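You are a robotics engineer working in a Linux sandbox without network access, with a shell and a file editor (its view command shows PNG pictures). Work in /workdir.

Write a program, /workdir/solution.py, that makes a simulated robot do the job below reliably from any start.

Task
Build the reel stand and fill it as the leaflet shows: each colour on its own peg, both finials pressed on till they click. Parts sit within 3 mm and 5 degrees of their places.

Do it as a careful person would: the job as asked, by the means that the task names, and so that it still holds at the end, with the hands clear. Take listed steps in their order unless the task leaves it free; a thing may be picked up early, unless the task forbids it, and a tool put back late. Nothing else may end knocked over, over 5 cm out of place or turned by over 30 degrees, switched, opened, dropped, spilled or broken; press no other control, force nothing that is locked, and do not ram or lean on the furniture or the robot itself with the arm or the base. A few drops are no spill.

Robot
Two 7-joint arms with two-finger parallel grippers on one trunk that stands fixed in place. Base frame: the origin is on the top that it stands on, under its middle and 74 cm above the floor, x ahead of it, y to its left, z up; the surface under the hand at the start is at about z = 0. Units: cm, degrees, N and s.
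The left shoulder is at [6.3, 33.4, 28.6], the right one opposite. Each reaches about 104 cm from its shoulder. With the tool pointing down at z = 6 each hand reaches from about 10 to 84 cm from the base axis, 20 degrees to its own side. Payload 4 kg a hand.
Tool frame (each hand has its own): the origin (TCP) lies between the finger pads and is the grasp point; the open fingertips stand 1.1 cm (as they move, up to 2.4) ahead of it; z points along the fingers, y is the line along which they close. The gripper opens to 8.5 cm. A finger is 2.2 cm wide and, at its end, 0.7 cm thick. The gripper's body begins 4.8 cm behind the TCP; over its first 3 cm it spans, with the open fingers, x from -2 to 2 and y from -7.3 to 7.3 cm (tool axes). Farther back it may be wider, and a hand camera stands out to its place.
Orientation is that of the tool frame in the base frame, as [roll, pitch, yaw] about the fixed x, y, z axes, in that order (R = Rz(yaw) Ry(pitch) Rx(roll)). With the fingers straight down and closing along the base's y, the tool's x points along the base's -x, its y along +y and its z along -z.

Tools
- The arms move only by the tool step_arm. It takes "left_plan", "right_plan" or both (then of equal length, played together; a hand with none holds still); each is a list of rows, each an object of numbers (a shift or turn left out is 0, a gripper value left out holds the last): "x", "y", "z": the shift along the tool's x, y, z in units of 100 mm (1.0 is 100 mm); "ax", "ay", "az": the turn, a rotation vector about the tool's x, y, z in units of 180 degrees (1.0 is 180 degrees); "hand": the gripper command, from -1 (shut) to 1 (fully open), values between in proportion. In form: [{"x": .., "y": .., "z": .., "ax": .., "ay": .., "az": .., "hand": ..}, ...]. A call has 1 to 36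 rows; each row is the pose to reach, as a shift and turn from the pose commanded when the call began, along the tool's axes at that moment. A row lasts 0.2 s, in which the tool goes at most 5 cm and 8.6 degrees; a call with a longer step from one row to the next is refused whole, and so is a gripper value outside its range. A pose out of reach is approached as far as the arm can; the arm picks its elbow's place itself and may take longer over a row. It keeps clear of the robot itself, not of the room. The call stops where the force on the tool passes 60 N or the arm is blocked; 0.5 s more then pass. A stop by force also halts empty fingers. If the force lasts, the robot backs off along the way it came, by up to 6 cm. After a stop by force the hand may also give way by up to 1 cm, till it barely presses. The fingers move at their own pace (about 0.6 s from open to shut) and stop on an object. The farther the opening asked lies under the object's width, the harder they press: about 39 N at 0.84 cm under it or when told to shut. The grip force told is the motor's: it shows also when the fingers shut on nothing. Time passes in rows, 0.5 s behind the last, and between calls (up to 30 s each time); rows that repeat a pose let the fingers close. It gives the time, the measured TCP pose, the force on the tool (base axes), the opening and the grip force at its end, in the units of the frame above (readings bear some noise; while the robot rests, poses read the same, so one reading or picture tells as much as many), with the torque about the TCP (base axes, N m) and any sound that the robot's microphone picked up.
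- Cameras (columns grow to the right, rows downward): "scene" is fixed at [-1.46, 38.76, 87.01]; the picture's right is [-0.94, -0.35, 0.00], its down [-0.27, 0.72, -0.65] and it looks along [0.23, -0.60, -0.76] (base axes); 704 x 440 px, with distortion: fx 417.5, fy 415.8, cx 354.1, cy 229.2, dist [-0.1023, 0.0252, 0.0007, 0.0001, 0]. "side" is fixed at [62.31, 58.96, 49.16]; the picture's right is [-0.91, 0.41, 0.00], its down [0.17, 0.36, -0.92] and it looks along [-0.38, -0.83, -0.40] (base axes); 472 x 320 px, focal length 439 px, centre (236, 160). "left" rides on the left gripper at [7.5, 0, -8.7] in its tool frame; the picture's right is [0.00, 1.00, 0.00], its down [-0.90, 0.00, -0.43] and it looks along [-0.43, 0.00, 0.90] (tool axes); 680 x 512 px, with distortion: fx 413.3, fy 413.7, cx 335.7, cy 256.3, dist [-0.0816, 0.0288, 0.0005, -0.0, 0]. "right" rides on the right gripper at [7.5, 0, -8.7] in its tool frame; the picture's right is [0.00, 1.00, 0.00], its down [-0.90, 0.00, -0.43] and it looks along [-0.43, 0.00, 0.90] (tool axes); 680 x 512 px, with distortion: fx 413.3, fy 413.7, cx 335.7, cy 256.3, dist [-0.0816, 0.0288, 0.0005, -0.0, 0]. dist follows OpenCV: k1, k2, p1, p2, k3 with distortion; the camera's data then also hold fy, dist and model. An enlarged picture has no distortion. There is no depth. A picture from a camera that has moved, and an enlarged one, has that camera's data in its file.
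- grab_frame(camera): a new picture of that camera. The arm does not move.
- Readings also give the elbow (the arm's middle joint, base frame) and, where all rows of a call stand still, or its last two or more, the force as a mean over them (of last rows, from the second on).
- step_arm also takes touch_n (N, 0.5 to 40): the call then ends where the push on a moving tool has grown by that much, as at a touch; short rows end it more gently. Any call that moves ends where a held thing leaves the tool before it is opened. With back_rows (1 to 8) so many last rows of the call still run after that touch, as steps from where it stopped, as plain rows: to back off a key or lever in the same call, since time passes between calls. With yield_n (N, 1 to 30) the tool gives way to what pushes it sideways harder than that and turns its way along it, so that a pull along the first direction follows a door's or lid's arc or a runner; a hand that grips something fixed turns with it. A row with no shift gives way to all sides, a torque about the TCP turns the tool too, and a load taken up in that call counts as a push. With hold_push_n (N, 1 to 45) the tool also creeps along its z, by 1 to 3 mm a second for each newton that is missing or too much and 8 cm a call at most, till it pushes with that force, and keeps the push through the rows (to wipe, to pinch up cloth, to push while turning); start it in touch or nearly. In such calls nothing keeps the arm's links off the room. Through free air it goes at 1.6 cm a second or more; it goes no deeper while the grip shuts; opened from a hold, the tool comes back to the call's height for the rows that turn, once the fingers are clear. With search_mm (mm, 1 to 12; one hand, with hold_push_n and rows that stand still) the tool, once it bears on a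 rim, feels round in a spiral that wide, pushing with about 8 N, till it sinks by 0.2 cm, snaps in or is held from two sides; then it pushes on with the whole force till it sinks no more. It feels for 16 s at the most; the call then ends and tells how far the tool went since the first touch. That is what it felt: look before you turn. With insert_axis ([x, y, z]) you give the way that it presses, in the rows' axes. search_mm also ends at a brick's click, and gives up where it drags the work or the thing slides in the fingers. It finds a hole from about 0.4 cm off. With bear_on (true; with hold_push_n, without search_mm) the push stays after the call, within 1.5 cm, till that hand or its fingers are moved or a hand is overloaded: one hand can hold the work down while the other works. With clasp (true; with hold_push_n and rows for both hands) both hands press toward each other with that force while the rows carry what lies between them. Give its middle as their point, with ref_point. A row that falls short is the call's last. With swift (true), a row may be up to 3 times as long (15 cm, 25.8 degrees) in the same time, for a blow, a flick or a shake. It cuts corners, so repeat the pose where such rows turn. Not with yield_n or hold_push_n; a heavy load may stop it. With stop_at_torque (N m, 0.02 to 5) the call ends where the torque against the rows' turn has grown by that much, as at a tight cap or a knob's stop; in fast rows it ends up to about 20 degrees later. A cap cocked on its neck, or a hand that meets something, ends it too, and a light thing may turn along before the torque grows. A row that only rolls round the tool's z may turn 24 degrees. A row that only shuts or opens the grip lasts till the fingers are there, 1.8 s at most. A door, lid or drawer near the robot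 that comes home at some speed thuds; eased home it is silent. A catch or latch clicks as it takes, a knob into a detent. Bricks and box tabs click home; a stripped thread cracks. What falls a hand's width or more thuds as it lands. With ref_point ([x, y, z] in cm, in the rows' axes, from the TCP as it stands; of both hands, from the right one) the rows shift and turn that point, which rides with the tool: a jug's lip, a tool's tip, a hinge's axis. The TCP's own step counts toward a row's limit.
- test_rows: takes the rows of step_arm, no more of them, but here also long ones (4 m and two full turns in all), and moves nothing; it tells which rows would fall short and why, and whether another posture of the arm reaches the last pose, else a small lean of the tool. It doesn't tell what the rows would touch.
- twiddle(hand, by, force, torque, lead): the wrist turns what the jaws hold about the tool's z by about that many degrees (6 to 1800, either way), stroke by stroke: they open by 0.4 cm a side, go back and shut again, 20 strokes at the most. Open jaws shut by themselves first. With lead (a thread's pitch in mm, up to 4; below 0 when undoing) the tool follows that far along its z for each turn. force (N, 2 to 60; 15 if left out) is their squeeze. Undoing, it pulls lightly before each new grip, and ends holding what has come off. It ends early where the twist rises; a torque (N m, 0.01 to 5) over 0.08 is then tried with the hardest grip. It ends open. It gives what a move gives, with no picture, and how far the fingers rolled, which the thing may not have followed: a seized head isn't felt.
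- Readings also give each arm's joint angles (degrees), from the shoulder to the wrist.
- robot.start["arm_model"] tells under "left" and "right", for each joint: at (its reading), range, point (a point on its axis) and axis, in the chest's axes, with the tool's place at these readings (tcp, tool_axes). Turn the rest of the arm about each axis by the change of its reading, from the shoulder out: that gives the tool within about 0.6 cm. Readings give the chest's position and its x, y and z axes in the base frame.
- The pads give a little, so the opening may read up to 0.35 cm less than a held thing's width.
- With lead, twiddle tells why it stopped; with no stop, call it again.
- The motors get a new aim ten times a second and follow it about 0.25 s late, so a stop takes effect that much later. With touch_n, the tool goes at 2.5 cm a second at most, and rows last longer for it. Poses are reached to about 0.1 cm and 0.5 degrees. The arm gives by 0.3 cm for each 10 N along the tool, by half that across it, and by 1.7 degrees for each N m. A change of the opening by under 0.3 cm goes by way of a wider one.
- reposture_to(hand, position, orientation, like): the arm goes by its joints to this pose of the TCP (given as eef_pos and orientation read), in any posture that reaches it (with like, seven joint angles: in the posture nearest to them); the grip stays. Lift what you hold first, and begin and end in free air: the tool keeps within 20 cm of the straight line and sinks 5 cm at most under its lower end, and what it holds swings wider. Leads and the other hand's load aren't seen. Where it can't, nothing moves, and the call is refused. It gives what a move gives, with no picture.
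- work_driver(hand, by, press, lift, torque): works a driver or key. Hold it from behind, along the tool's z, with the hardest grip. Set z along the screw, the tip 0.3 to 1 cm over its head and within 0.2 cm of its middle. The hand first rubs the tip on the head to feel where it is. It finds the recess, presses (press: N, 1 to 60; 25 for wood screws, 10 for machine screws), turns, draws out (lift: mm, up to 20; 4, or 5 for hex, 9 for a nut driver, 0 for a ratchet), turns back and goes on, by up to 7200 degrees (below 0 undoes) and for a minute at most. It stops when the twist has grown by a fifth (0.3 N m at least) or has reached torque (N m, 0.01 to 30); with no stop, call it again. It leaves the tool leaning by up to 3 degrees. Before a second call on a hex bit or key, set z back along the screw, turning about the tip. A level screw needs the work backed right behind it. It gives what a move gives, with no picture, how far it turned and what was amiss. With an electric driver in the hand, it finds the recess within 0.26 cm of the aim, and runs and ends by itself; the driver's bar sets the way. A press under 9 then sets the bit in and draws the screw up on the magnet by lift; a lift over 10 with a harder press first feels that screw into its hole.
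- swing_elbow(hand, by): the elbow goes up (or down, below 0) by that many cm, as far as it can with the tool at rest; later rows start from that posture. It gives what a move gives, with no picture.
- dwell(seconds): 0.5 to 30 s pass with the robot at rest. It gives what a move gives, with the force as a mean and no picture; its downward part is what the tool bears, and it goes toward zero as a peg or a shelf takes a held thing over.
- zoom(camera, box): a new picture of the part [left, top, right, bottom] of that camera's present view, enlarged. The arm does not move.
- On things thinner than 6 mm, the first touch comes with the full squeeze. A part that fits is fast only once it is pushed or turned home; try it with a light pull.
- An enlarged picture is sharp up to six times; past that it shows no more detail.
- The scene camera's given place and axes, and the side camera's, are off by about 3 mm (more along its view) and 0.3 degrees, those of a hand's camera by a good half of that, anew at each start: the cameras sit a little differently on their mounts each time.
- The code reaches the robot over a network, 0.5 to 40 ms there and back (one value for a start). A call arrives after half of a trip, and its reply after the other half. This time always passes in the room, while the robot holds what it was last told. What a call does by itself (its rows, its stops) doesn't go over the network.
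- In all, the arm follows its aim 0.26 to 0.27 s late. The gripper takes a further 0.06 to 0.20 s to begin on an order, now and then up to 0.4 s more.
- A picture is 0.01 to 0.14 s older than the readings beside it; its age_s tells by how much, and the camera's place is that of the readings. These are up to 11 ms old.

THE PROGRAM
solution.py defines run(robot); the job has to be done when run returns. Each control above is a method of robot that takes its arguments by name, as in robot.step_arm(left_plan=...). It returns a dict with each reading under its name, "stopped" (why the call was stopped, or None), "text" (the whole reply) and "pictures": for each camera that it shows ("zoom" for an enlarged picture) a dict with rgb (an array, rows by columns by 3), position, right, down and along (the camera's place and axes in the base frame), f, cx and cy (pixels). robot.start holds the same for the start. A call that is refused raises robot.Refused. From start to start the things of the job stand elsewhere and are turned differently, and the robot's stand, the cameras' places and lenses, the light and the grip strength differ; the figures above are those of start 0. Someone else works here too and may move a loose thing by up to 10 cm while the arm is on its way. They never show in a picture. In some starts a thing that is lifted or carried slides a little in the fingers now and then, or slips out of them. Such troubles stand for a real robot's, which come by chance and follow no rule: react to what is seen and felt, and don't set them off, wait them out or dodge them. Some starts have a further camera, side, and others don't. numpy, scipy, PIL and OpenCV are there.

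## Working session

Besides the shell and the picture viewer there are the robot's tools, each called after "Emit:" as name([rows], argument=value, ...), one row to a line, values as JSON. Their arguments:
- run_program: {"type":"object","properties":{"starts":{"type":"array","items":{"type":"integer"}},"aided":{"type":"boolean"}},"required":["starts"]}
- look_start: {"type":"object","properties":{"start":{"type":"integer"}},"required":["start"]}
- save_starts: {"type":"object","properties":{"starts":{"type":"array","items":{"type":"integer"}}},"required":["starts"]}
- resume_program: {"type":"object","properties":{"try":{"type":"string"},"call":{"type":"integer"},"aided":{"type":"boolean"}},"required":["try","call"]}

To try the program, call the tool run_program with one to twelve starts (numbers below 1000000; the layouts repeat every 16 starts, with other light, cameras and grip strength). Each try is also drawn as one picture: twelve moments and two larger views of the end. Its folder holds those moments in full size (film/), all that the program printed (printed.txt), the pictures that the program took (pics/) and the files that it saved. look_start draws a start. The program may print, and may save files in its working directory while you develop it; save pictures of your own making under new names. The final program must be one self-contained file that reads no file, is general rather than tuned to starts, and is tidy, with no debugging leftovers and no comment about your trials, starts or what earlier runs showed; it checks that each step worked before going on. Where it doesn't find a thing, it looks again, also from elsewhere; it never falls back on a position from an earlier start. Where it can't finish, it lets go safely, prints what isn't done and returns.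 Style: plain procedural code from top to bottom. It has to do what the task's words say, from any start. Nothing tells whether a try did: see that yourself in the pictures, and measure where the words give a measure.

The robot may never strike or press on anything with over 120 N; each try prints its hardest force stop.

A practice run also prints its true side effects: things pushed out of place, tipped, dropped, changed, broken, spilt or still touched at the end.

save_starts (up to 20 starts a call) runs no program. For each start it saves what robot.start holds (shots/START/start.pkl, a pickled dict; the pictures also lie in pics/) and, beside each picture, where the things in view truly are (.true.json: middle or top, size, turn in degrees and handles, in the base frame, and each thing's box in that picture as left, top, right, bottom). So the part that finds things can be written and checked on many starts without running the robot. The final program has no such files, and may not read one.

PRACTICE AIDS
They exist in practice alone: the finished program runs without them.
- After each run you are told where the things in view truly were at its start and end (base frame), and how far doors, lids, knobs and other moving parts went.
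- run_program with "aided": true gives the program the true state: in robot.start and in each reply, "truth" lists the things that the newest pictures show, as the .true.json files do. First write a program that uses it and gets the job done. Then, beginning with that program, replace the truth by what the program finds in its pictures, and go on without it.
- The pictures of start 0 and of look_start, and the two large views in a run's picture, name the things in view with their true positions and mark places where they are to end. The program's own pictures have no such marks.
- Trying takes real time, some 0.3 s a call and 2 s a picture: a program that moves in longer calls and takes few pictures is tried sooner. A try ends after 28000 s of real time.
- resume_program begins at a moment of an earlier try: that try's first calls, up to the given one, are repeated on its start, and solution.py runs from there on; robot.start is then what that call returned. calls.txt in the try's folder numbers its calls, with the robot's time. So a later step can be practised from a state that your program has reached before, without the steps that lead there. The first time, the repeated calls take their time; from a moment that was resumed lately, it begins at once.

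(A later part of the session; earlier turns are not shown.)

```bash
cd /workdir; sed -n 640,1250p solution.py
```

```text
    view["tool"] = shift(*arm["offset"]) @ view["told"] @ inverse(MOUNT)
    view["edges"] = None
    return view


def look(robot, hand):
    """A picture of this hand's camera, once the arm is at rest."""
    note(robot.dwell(seconds=0.5))
    view = make_view(hand, robot.grab_frame(camera=hand)["pictures"][hand])
    ARMS[hand]["bias"] = ARMS[hand]["reading"][:3, 3] - view["tool"][:3, 3]
    return view


def to_pixels(view, points):
    """Pixels of points given in the camera's frame."""
    depth = np.maximum(points[..., 2], 0.01)
    x, y = np.clip(points[..., 0] / depth, -3, 3), np.clip(points[..., 1] / depth, -3, 3)
    k1, k2, p1, p2, k3 = view["dist"]
    square = np.minimum(x * x + y * y, 1.6)
    gain = 1 + square * (k1 + square * (k2 + square * k3))
    return np.stack([x * gain + 2 * p1 * x * y + p2 * (square + 2 * x * x),
                     y * gain + p1 * (square + 2 * y * y) + 2 * p2 * x * y], -1) * view["focal"] + view["middle"]


def project(view, points):
    return to_pixels(view, carry(inverse(view["camera"]), points))


def rays_through(view, pixels):
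    lens = np.array([[view["focal"][0], 0, view["middle"][0]], [0, view["focal"][1], view["middle"][1]], [0, 0, 1]])
    flat = cv2.undistortPoints(np.vstack([pixels, [0, 0]]).astype(float)[:, None], lens, view["dist"])[:-1, 0]
    return np.c_[flat, np.ones(len(flat))] @ view["camera"][:3, :3].T


def in_picture(view, pixels, border=4):
    height, width = view["rgb"].shape[:2]
    return (pixels >= border).all(-1) & (pixels < np.array([width, height]) - 1 - border).all(-1)


def sample(image, pixels, method=cv2.INTER_LINEAR):
    grid = pixels.reshape(-1, pixels.shape[-2], 2).astype(np.float32)
    values = cv2.remap(image, grid, None, method, borderMode=cv2.BORDER_REPLICATE)
    return values.reshape(pixels.shape[:-1] + image.shape[2:]).astype(np.float32)


def behind_solids(eye, points, pose, solids, margin):
    """Which points these solids, grown by the margin, hide from the eye."""
    back = inverse(pose)
    start = carry(back, points)
    ray = carry(back, eye) - start
    ray = np.where(np.abs(ray) < 1e-9, 1e-9, ray)
    hidden = np.zeros(len(points), bool)
    for solid in solids:
        offset, half = start - solid[:3], solid[3:6] + margin
        bounds = np.stack([(-half - offset) / ray, (half - offset) / ray])
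        enter, leave = bounds.min(0).max(1), bounds.max(0).min(1)
        if solid[6]:
            a, b = (ray[:, :2] ** 2).sum(1), (ray[:, :2] * offset[:, :2]).sum(1)
            root = np.sqrt(np.maximum(b * b - a * ((offset[:, :2] ** 2).sum(1) - half[0] ** 2), 0))
            enter, leave = np.maximum(enter, (-b - root) / a), np.minimum(leave, (-b + root) / a)
        hidden |= np.maximum(enter, 0) < np.minimum(leave, 1)
    return hidden


def behind_balls(eye, points, balls):
    ray, middles = points - eye, balls[:, :3] - eye
    along, square = ray @ middles.T, (ray ** 2).sum(1)[:, None]
    share = np.clip(along / square, 0, 1)
    return ((middles ** 2).sum(1) - 2 * share * along + share ** 2 * square < balls[:, 3] ** 2).any(1)


def unhidden(eye, points, others, margin):
    """Which points none of these bodies hides from the eye."""
    shown = np.ones(len(points), bool)
    rays = unit(points - eye)
    for pose, solids in others:
        middles = carry(pose, solids[:, :3]) - eye
        middle = middles.mean(0)
        size = (np.linalg.norm(middles - middle, axis=1) + np.linalg.norm(solids[:, 3:6] + margin, axis=1)).max()
        near = shown & (middle @ middle - (rays @ middle) ** 2 < size ** 2)
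        if near.any():
            shown[near] = ~behind_solids(eye, points[near], pose, solids, margin)
    return shown


def in_sight(view, points, others, margin=0.04):
    """Which points lie in the picture and behind neither the robot nor the other bodies."""
    eye = view["camera"][:3, 3]
    fingers = carried_balls(view["tool"], finger_balls(view["opening"]) + [0, 0, 0, 0.13])
    shown = in_picture(view, project(view, points))
    shown[shown] = unhidden(eye, points[shown], others, margin)
    shown[shown] = unhidden(eye, points[shown], [(np.eye(4), TRUNK)], -0.5)
    shown[shown] = ~behind_balls(eye, points[shown], np.vstack([fingers, view["other_arm"]]))
    return shown


# ------------------------------------------------------------------------------------------ fitting edges


def edge_points(edges, pose):
    """Points and directions of edge samples in a camera's frame, given the part's pose in that frame."""
    points, directions = carry(pose, edges[:, :3]), edges[:, 3:6] @ pose[:3, :3].T
    return points + edges[:, 6:7] * unit(np.cross(points, directions)), directions


def facing(edges, eye):
    """The edge samples for this eye, given in the part's frame.

    Rounded outlines face it and are flatter on top; the marks on a face that it sees edge-on are left out.
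    """
    below = (edges[:, 6] != 0) & (edges[:, 5] == 0) & (edges[:, 2] > eye[2])
    edges = np.where(below[:, None], edges * [1, 1, 1, -1, -1, -1, 1, 1], edges)
    edges[:, 6] *= 1 - 0.28 * np.maximum(unit(np.cross(edges[:, :3] - eye, edges[:, 3:6]))[:, 2] - 0.5, 0)
    marks = (edges[:, 6] == 0) & (edges[:, 7] != 0) & (np.hypot(edges[:, 0], edges[:, 1]) < 1.36)
    return edges[~marks | (np.abs(unit(edges[:, :3] - eye)[:, 2]) > 0.35)]


def shown_edges(view, kind, pose, others):
    """The edge samples of a part that this view should show."""
    eye = view["camera"][:3, 3]
    edges = facing(EDGES[kind], carry(inverse(pose), eye))
    points, directions = edge_points(edges, inverse(view["camera"]) @ pose)
    sideways = np.abs((unit(points) * directions).sum(1)) < 0.975
    points = carry(view["camera"], points)
    if gap_between(view["tool"], pose) < 6:  # In the hand's shadow a light rim may be darker than what is behind it.
        edges[edges[:, 6] != 0, 7] = 0
    return edges[sideways & in_sight(view, points, others) & unhidden(eye, points, [(pose, SOLIDS[kind])], -0.02)]


def find_edges(view, edges, pose, reach):
    """For each sample the picture's edge within reach (pixels): its pixel, its normal and its strength."""
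    points, directions = edge_points(edges, pose)
    pixels = to_pixels(view, points)
    along = unit(to_pixels(view, points + 0.01 * directions) - pixels)
    normals = np.c_[along[:, 1], -along[:, 0]]
    steps = np.arange(-np.ceil(reach) - 1.5, np.ceil(reach) + 1.6, 0.5)
    grid = pixels[:, None] + steps[None, :, None] * normals[:, None]
    profile = sum(sample(view["rgb"], grid + side * along[:, None], cv2.INTER_CUBIC)
                  for side in (-1.5, -0.5, 0.5, 1.5)) / 4 + 10
    # An edge lies where the light itself changes fastest; its strength is judged as the eye would.
    slope, contrast = (profile[:, 3:] ** power - profile[:, :-3] ** power for power in (2.2, 0.5))
    slope, steps = np.linalg.norm(slope, axis=2) * (edges[:, 7:8] * slope.sum(2) >= 0), steps[4:-1] - 0.75
    before, peak, after = slope[:, :-2], slope[:, 1:-1], slope[:, 2:]
    strength = np.linalg.norm(contrast[:, 1:-1], axis=2) * (peak >= before) * (peak > after)
    rows, best = np.arange(len(edges)), (np.minimum(strength, 2.5) / (1 + (steps / reach) ** 2)).argmax(1)
    before, peak, after = before[rows, best], peak[rows, best], after[rows, best]
    offsets = steps[best] + 0.25 * np.clip((after - before) / (2 * peak - before - after + 1e-6), -1, 1)
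    return pixels + offsets[:, None] * normals, normals, strength[rows, best]


def misses_of(view, edges, pose, pixels, normals):
    """How far the samples lie from these pixels, along these normals."""
    return ((to_pixels(view, edge_points(edges, pose)[0]) - pixels) * normals).sum(1)


def fit_edges(sightings, spread, reaches):
    """Finds the numbers (near zero, by spread) that lay edges best on pictures.

    A sighting is (view, edges, function from the numbers to the edges' pose in the camera's frame); reaches
    are the distances in cm over which edges are sought, round by round. Gives the numbers, their
    uncertainty, the share of the samples that lie on an edge, and the count of samples.
    """
    sightings = [sighting for sighting in sightings if len(sighting[1])]
    spread = np.array(spread, float)
    free = np.flatnonzero(spread)
    numbers, doubt = np.zeros(len(spread)), spread.copy()
    if not sightings:
        return numbers, doubt, 0.0, 0
    scales = [view["focal"][0] / np.median(carry(place(numbers), edges[:, :3])[:, 2])
              for view, edges, place in sightings]
    for reach in reaches:
        found = [find_edges(view, edges, place(numbers), max(2.0, reach * scale))
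                 for (view, edges, place), scale in zip(sightings, scales)]

        def misses(values):
            return np.concatenate([misses_of(view, edges, place(values), pixels, normals)
                                   for (view, edges, place), (pixels, normals, _) in zip(sightings, found)])

        trust = np.clip((np.concatenate([strength for _, _, strength in found]) - 0.2) / 0.6, 0, 1)
        scale = np.concatenate([np.full(len(edges), s) for (_, edges, _), s in zip(sightings, scales)])
        miss = misses(numbers)
        slopes = np.stack([(misses(numbers + 1e-3 * np.eye(len(spread))[i]) - miss) / 1e-3 for i in free], 1)
        noise, change = np.maximum(0.6, 0.02 * scale), np.zeros(len(free))
        for narrowing in (1, 0.5, 0.3, 0.2, 0.2):
            width = np.maximum(noise, narrowing * reach * scale)
            weights = trust / (1 + ((miss + slopes @ change) / width) ** 2) ** 1.5 / noise ** 2
            normal = slopes.T @ (slopes * weights[:, None]) + np.diag(spread[free] ** -2.0)
            change = -np.linalg.solve(normal, slopes.T @ (weights * miss) + numbers[free] / spread[free] ** 2)
        numbers[free] += change
    doubt[free] = np.sqrt(np.diag(np.linalg.inv(normal)))
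    hits = trust * (np.abs(misses(numbers)) < np.maximum(1.0, 0.06 * scale))
    needed = np.concatenate([np.abs(edges[:, 7]) != 0.5 for _, edges, _ in sightings])
    return numbers, doubt, hits.sum() / max(np.maximum(needed, hits).sum(), 1), len(hits)


def nudged(pose, numbers, pivot):
    """The pose shifted and turned along the axes of the pivot frame."""
    return pivot @ shift(*numbers[:3]) @ turn(*numbers[3:6]) @ inverse(pivot) @ pose


def fit_parts(views, parts, others, pivot, spread, reaches):
    """Fits parts (kind, pose) that move as one. Gives their motion, and the rest as fit_edges does."""
    motion = np.eye(4)
    for rounds in (reaches, reaches[-2:]):
        sightings = []
        for view in views:
            back = inverse(view["camera"])
            for kind, pose in parts:
                mates = [(motion @ place, SOLIDS[mate]) for mate, place in parts if place is not pose]
                sightings.append((view, shown_edges(view, kind, motion @ pose, others + mates),
                                  lambda numbers, back=back, pose=motion @ pose, pivot=motion @ pivot:
                                  back @ nudged(pose, numbers, pivot)))
        numbers, doubt, share, count = fit_edges(sightings, spread, rounds)
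        motion = nudged(motion, numbers, motion @ pivot)
    return motion, doubt, share, count


# ------------------------------------------------------------------------------------------ finding parts

# Outlines are sought on a grid of such cells, in so many directions, by so many samples each.
CELL, BINS, SAMPLES = 0.25, 24, 60
# The share of a part's edges that must show for it to count as found, and the turns in which it is sought.
LEAST_SHARE = {"base": 0.4, "leaflet": 0.6, "cheek": 0.6, "rail": 0.65, "bar": 0.7, "reel": 0.58, "finial": 0.72}
YAWS = {"base": range(0, 180, 2), "leaflet": range(-40, 41), "cheek": range(0, 360, 3), "rail": range(0, 360, 2),
        "bar": range(0, 360, 2), "reel": range(0, 360, 12), "finial": range(0, 360, 15)}
# The ways in which a fallen part may be turned, lying or leaning on something.
TUMBLES = {"cheek": [turn(x=lean) @ turn(y=roll) for roll in range(-108, 109, 9) for lean in (0, -7, 7, -14, 14)],
           "rail": [turn(y=lean) @ turn(x=roll) for roll in range(-120, 121, 30) for lean in range(0, 36, 5)],
           "bar": [turn(y=lean) @ turn(x=roll) for roll in range(0, 180, 30) for lean in range(0, 56, 5)],
           "reel": [turn(y=lean) for lean in range(0, 91, 15)],
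           "finial": [turn(y=lean) for lean in (0, 28, 56, 84, 108, 132, 156, 180)]}
# How high up it may have come to rest.
TOP_LEVELS = {"cheek": 4, "rail": 11, "bar": 18, "reel": 15, "finial": 18}
# The ways in which a part may slide in the fingers, along and about the tool's axes.
SLIDE_UNITS = np.array([1, 1, 1, 25, 10, 25])
SLIDES = np.array([(x, 0, z, roll, tilt, 0) for x in (0, 0.3, -0.3, 0.6, -0.6) for z in (0, 0.5, -0.5)
                   for roll in (0, 11, -11) for tilt in (0, 5, -5)])


def on_level(eyes, rays, z):
    return eyes + rays * (z - eyes[..., 2:]) / rays[..., 2:]


def sliding(kind, pose):
    """The pivot and the spread of a fit in which a part may slide and turn on what it rests on."""
    spins = kind in ROUND and abs(pose[2, 2]) > 0.99
    return shift(*pose[:3, 3]), np.array([1.0, 1.0, 0.0, 0.0, 0.0, 0.0 if spins else 10.0])


def floating(kind, pose):
    """The pivot and the spread of a fit in which a part may move in every way."""
    middle = BALLS[kind][:, :3].mean(0)
    return pose @ shift(*middle), np.array([1.0, 1.0, 1.0, 15.0, 15.0, 0.0 if kind in ROUND else 15.0])


def upright(pose):
    """Whether a part stands on the table as it was laid out."""
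    return pose[2, 2] > 0.9999 and abs(pose[2, 3]) < 0.01


def may_rest(known, kind, pose, slack):
    """Whether a part at this pose bears on this kit's end of the table or on known parts, and goes through nothing."""
    balls, known = carried_balls(pose, BALLS[kind]), known + [(np.eye(4), TRUNK)]
    distances = np.array([balls[:, 2]] + [distance_to(*body, balls[:, :3]) for body in known])
    bears = [True] + [solids is not SOLIDS["leaflet"] for _, solids in known]
    return (pose[1, 3] < WORLD["left_end"] + 13 and distances.min() > -slack
            and (distances[bears] - balls[:, 3]).min() < 2.3 * slack)


def picture_edges(view):
    """For each edge pixel of a picture: the eye, the ray through it, and a ray one pixel farther along the edge."""
    image = cv2.GaussianBlur(np.sqrt(view["rgb"] + np.float32(10)), (0, 0), 0.7)
    across, down = (cv2.Sobel(image, cv2.CV_32F, *order) for order in ((1, 0), (0, 1)))
    rows, columns = np.nonzero(cv2.Canny(np.int16(100 * across), np.int16(100 * down), 130, 220, L2gradient=True))
    slopes = np.stack([across[rows, columns], down[rows, columns]], -1)
    slope = unit(slopes[np.arange(len(rows)), (slopes ** 2).sum(2).argmax(1)])
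    eye, pixels = view["camera"][:3, 3], np.c_[columns, rows]
    rays, ahead = rays_through(view, pixels), rays_through(view, pixels + np.c_[-slope[:, 1], slope[:, 0]])
    keep = unit(rays)[:, 2] < -0.5
    keep[keep] = in_sight(view, on_level(eye, rays[keep], 2), [])
< truncated lines 281-354 >
...re * count / (count + 0.2 * len(EDGES[kind])), motion @ pose))
    for merit, pose in sorted(fits, key=lambda fit: -fit[0]):
        if len(found) < wanted and merit > least_merit and may_rest(known + found, kind, pose, 0.35):
            found.append((pose, SOLIDS[kind]))
    return [pose for pose, _ in found]


def find_standing(views, kind, lost):
    """Where the views show these lost things standing on the table, beside the known bodies."""
    known = bodies() + held_bodies() + WORLD["walls"]
    eyes = np.array([view["camera"][:3, 3] for view in views])
    area = (*eyes[:, :2].mean(0), eyes[:, 2].max() + np.ptp(eyes[:, :2], axis=0).max() / 2)
    if kind == "leaflet":  # Another kit's leaflet may stand farther off; the stand's own is behind its base.
        area = (*stand_pose()[:2, 3] + [22, 0], 26)
    poses = guesses(views, known, kind, [np.eye(4)], area, len(lost) + 6 + 2 * len(views))
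    poses += [thing["pose"] for thing in lost[:2] if upright(thing["pose"])]
    return best_fits(views, known, kind, poses, sliding, len(lost))


def find_fallen(views, kind, lost, near):
    """Where views from several sides show these lost things near this point, however they lie and on whatever.

    A poor fit counts only once a whole search has brought no better one.
    """
    known, poses = bodies() + WORLD["walls"], [thing["pose"] for thing in lost]
    poses += guesses(views, known, kind, [np.eye(4)], (*near[:2], 40), 6)
    for levels in ([0], np.arange(1.6, TOP_LEVELS[kind], 1.6)):
        rests = [resting(kind, attitude, level) for attitude in TUMBLES[kind] for level in levels]
        poses += guesses(views, known, kind, rests, (*near[:2], 24), 30)
    poses = best_fits(views, known, kind, poses, floating, len(lost),
                      LEAST_SHARE[kind] * all(thing["searches"] < 2 for thing in lost))
    return [evened(kind, pose) for pose in poses]


def find_walls(views):
    """Takes the strongest long line at the back of the table, and that at its right, for the foot of a wall.

    While a wall isn't seen, the arms keep out of all room beyond the parts and their own first places.
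    """
    points, directions = (np.concatenate(part) for part in zip(*(open_edges(view, bodies()) for view in views)))
    inside = np.array([pose[:3, 3] for pose, _ in bodies()] + [view["tool"][:3, 3] for view in WORLD["first"].values()])
    WORLD.update(walls=[], bounds=[])
    for heading, nearest in ((0, 62), (-90, 39)):
        local, along = carry(turn(z=-heading), points), carry(turn(z=-heading), directions)
        nearest = max(nearest, carry(turn(z=-heading), inside)[:, 0].max() + 2)
        parallel = (np.abs(along[:, 0]) < 0.15) & (local[:, 0] > nearest)
        cells = np.unique(np.round(local[parallel, :2]).astype(int), axis=0)
        lengths = np.bincount(cells[:, 0], minlength=1)
        seen = lengths.max() >= 12
        distance = np.flatnonzero(lengths >= 0.7 * lengths.max())[0] - 0.5 if seen else nearest + 4
        wall = np.array([box(distance, 200, -150, 150, -10, 150)])
        WORLD["walls" if seen else "bounds"].append((turn(z=heading), wall))


def tint_of(views, pose):
    """The tint of the label of the reel at this pose, which is the same at both ends."""
    spokes = np.stack([ring(0, 0, REEL_TOP, r, 24)[:, :3] for r in (0.8, 0.95, 1.1, 1.33, 1.37, 1.4, 1.43)], 1)
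    tints = []
    for view in views:
        for end in (pose, pose @ shift(z=REEL_TOP) @ DOWNWARD):
            shown = in_sight(view, carry(end, spokes[:, -1] + [0, 0, 0.1]), bodies())
            slant = angle_between(end[:3, 2], view["camera"][:3, 3] - carry(end, [0, 0, REEL_TOP]))
            if shown.sum() >= 6 and slant < 75:
                pixels = project(view, carry(end, spokes[shown]))
                colours = np.log(np.maximum(sample(view["rgb"], pixels, cv2.INTER_CUBIC), 0) + 5)
                label, rim = np.median(colours[:, :3], (0, 1)), np.median(colours[:, 3:].max(1), 0)
                tints.append([label[0] - label[1], label[2] - label[1], (label - rim).mean()])
    return np.median(tints, 0) if tints else None


def way_up(views, pose, before):
    """This pose of the bar or its like upside down, as the views show its lettering; in doubt, as it was before."""
    upset, score = shift(z=BAR_TOP) @ DOWNWARD, 0.0
    pose = evened("bar", pose @ upset) if pose[2, 2] < 0 else pose
    for view in views:
        for side in pose @ TWINS["bar"]:
            points, ray = carry(side, LETTERED), side[:3, 3] - view["camera"][:3, 3]
            light = np.log(sample(view["rgb"], project(view, points))[..., 0] + 5)
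            shown = in_sight(view, points.reshape(-1, 3), bodies() + held_bodies())
            strokes = shown * (light - cv2.blur(light, (9, 1))).ravel()
            legible = shown.mean() * np.clip(100 * side[:3, 1] @ ray / (ray @ ray) - 0.2, 0, 1)
            score += legible * unit(strokes) @ unit((LETTERING - LETTERING[::-1, ::-1]).ravel())
    return pose @ upset if score < -0.2 * before[2, 2] / len(views) else pose


def things_of(kind, *states):
    return [thing for thing in THINGS if thing["kind"] == kind and (not states or thing["state"] in states)]


def claim(views, kinds=tuple(COUNTS), fallen_near=None):
    """Finds in these views what it can of the things whose place isn't known."""
    for kind in kinds:
        lost = things_of(kind, "lost")
        if not lost:
            continue
        poses = find_standing(views, kind, lost) if fallen_near is None else find_fallen(views, kind, lost, fallen_near)
        tints = [tint_of(views, pose) if kind == "reel" else np.zeros(3) for pose in poses]
        costs = [[(0.3 if thing["tint"] is None or tint is None else np.linalg.norm(thing["tint"] - tint))
                  + 0.002 * gap_between(thing["pose"], pose) for pose, tint in zip(poses, tints)] for thing in lost]
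        for i, j in zip(*linear_sum_assignment(np.reshape(costs, (len(lost), len(poses))))):
            if lost[i]["tint"] is None:
                lost[i]["tint"] = tints[j]
            if lost[i]["tint"] is not None:
                pose = way_up(views, poses[j], lost[i]["pose"]) if kind == "bar" else poses[j]
                lost[i].update(pose=pose, state="loose", searches=0)


def camera_slide(view):
    """About how far a camera sits off its place on the hand, by where it sees the open fingers."""
    fits = []
    for start in np.mgrid[-3:4, -2:3, -2:3].reshape(3, -1).T * [0.17, 0.22, 0.4]:
        sighting = (view, FINGER_EDGES, lambda numbers, start=start: inverse(MOUNT @ shift(*start + numbers)))
        numbers, _, share, _ = fit_edges([sighting], (0.15, 0.15, 0.25), (0.15, 0.08, 0.05))
        fits.append((share, start + numbers))
    return max(fits, key=lambda fit: fit[0])[1]


def calibrate(views, things):
    """Finds how each camera sits on its hand, and each arm on the table, from the fingers and these things."""
    sightings = []
    for view in views:
        first, rough = 9 * list(SIDES).index(view["hand"]), ARMS[view["hand"]]["mount"][:3, 3]

        def mount(numbers, first=first, rough=rough):
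            return shift(*rough + numbers[first + 3:first + 6]) @ turn(*numbers[first + 6:first + 9])

        sightings.append((view, FINGER_EDGES, lambda numbers, mount=mount: inverse(MOUNT @ mount(numbers))))
        for i, thing in enumerate(things):
            def place(numbers, view=view, first=first, mount=mount, at=18 + 3 * i, pose=thing["pose"]):
                camera = shift(*numbers[first:first + 3]) @ view["told"] @ mount(numbers)
                return inverse(camera) @ shift(*numbers[at:at + 2]) @ swung(pose, numbers[at + 2])

            sightings.append((view, shown_edges(view, thing["kind"], thing["pose"], bodies([thing])), place))
    spread = [0.1, 0.1, 0.1, 0.1, 0.1, 0.1, 0.2, 0.2, 0.2] * 2 + [1, 1, 3] * len(things)
    numbers = fit_edges(sightings, spread, (0.3, 0.2, 0.12, 0.08, 0.05))[0]
    for arm, (offset, slide, tilt) in zip(ARMS.values(), numbers[:18].reshape(2, 3, 3)):
        arm.update(offset=offset, mount=shift(*arm["mount"][:3, 3] + slide) @ turn(*tilt))
    for thing, (x, y, yaw) in zip(things, numbers[18:].reshape(-1, 3)):
        thing["pose"] = shift(x, y) @ swung(thing["pose"], yaw)
    for view in views:
        calibrated(view)


def see_things(views, wanted, fallen_near=None):
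    """Checks the places of the loose things in these views, and after a fall those of the stand's parts too.

    A thing that isn't at its place is sought; if it isn't found, it counts as lost only if it is wanted.
    """
    doubtful = []
    for thing in THINGS[2:]:
        kind, pose, state = thing["kind"], thing["pose"], thing["state"]
        near = [view for view in views if gap_between(pose, view["camera"]) < 1.7 * view["camera"][2, 3]]
        if state == "loose" or state == "placed" and fallen_near is not None:
            pivot, spread = sliding(kind, pose)
            motion, _, share, count = fit_parts(near, [(kind, pose)], bodies([thing]) + held_bodies(), pivot,
                                                0.3 * spread, (0.5, 0.25, 0.1))
            if count > 35 and share < (0.72 if state == "loose" else 0.4):
                thing["state"] = "lost"
                doubtful.append((thing, dict(thing, state=state), share))
            elif count > 35 and state == "loose":
                thing["pose"] = motion @ pose
    claim(views, TUMBLES, fallen_near)
    for thing, before, share in doubtful:
        missed = before["state"] == "loose" and share < LEAST_SHARE[thing["kind"]] - 0.1
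        if thing["state"] == "lost" and not (missed and any(thing is one for one in wanted)):
            thing.update(before)
        elif before["state"] == "placed" and misfit(thing["kind"], thing["pose"], before["pose"]) < 0.8:
            thing.update(before)
    if fallen_near is not None and any(thing["state"] != "lost" for thing, _, _ in doubtful):
        claim(views, TUMBLES, fallen_near)  # What leans on these things, or is half hidden by them, can be told now.


def fit_stand(view, pose, slack):
    """Fits the stand's frame as a whole from this rough pose. Gives the share of its edges seen, and its motion."""
    frame = [thing for thing in THINGS if thing["state"] == "placed" and thing["kind"] not in ROUND]
    jump = pose @ inverse(stand_pose())
    motion, _, share, count = fit_parts(
        [view], [(thing["kind"], jump @ thing["pose"]) for thing in frame], bodies(frame) + held_bodies(),
        pose, (slack, slack, min(slack / 3, 0.06), 0, 0, 4 * slack), (0.2 + slack, 0.3, 0.15, 0.08))
    return share * (count > 20), motion @ jump


def see_stand(view, slack=0.5, carriers=()):
    """Fits the stand, first within about this slack, and then the carriers on it. False if it isn't in view."""
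    share, motion = fit_stand(view, stand_pose(), slack)
    if share < 0.75:
        loose = bodies([thing for thing in THINGS if thing["state"] == "placed"])
        for pose in guesses([view], loose, "base", [np.eye(4)], (*stand_pose()[:2, 3], 13), 5):
            pose = pose @ turn(z=180 * (pose[:3, 0] @ stand_pose()[:3, 0] < 0))
            rival = fit_stand(view, pose, 0.5)
            if rival[0] > max(share + 0.12, 0.65):
                share, motion = rival
    if share < 0.5:
        return False
    arm = ARMS[view["hand"]]
    change = np.clip(arm["offset"][2] - motion[2, 3], -0.3, 0.3) - arm["offset"][2]
    arm.update(offset=arm["offset"] + [0, 0, change], bias=arm["bias"] - [0, 0, change])
    calibrated(view)
    for thing in THINGS:
        if thing["state"] == "placed":
            thing["pose"] = shift(z=-motion[2, 3]) @ motion @ thing["pose"]
    for thing in carriers:
        motion, _, share, count = fit_parts([view], [(thing["kind"], thing["pose"])], bodies([thing]) + held_bodies(),
                                            thing["pose"], (0.03, 0.03, 0, 0, 0, 0.15), (0.15, 0.08))
        if share > 0.6 and count > 40:
            thing["pose"] = motion @ thing["pose"]
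    return True


def learn_load(view, thing):
    """Fits a part that has just been gripped, and notes just where its edges show, to tell later if it has slid.

    False if it isn't where it should be along the fingers' faces.
    """
    kind, others = thing["kind"], bodies([thing])
    pose, spread = view["tool"] @ thing["in_hand"], (0.03, 0.03, 0, 0, 0, 0.1)
    pose = fit_parts([view], [(kind, pose)], others, view["camera"], spread, (0.12, 0.08, 0.05))[0] @ pose
    edges, local = shown_edges(view, kind, pose, others), inverse(view["camera"]) @ pose
    thing.update(in_hand=inverse(view["tool"]) @ pose, edges=edges)
    if not len(edges):
        return False
    pixels, normals, strength = find_edges(view, edges, local, 2.0)
    miss, wider = (misses_of(view, edges + bulge * np.eye(8)[6], local, pixels, normals) for bulge in (0, 0.1))
    edges[:, 6] -= 0.1 * miss / (wider - miss)
    thing["edges"] = edges[strength > 0.6]
    telling = np.abs(edges[:, 3:6] @ pose[:3, :3].T @ unit(np.cross(view["tool"][:3, 1], [0, 0, 1]))) < 0.9
    return (strength[telling] > 0.6).sum() > 0.5 * telling.sum()


def see_load(view):
    """Checks where the held part sits in the fingers, and follows it if it has slid. False if it isn't seen."""
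    thing, pads = ARMS[view["hand"]]["holds"], shift(z=1.4)
    in_hand, mount, rolls = thing["in_hand"], inverse(view["camera"]) @ view["tool"], thing["kind"] == "finial"
    points = carry(view["camera"], edge_points(thing["edges"], mount @ in_hand)[0])
    edges, fits = thing["edges"][in_sight(view, points, bodies())], []
    if len(edges) < 15:
        return True
    for start in np.vstack([np.zeros(6), SLIDES[(SLIDES[:, 3] == 0) | rolls]]):
        spread = (0.001,) * 6 if not fits else (0.3, 0.05, 0.3, 5, 5, 5) if rolls else (0.3, 0.02, 0.3, 0.3, 5, 0.3)
        sighting = (view, edges, lambda numbers, start=start: mount @ nudged(in_hand, start + numbers, pads))
        slide = start + fit_edges([sighting], spread, (0.3, 0.2, 0.1, 0.05, 0.03))[0]
        local = mount @ nudged(in_hand, slide, pads)
        pixels, normals, strength = find_edges(view, edges, local, 2.0)
        match = np.mean((strength > 0.4) / (1 + (misses_of(view, edges, local, pixels, normals) / 0.6) ** 2))
        fits.append((match - 0.03 * (len(fits) > 0) - 0.02 * np.linalg.norm(slide / SLIDE_UNITS), match, slide))
    _, match, slide = max(fits, key=lambda fit: fit[0])
    if match > 0.35:
        thing["in_hand"] = nudged(in_hand, slide, pads)
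    return match > 0.35


# ------------------------------------------------------------------------------------------ looking around

LOOKOUT_HEIGHT = 38.0
# The looks around the base once it is found: the hand, how far ahead and to the left of it, and the camera's heading.
FIRST_LOOKS = (("left", 5, 12, 0), ("left", 5, 8, 90), ("left", 5, 32, 90), ("left", 0, 12, -90),
               ("right", 8, -10, 90), ("right", 8, -36, 90), ("right", 12, -20, 0), ("right", 5, -12, -100))
```

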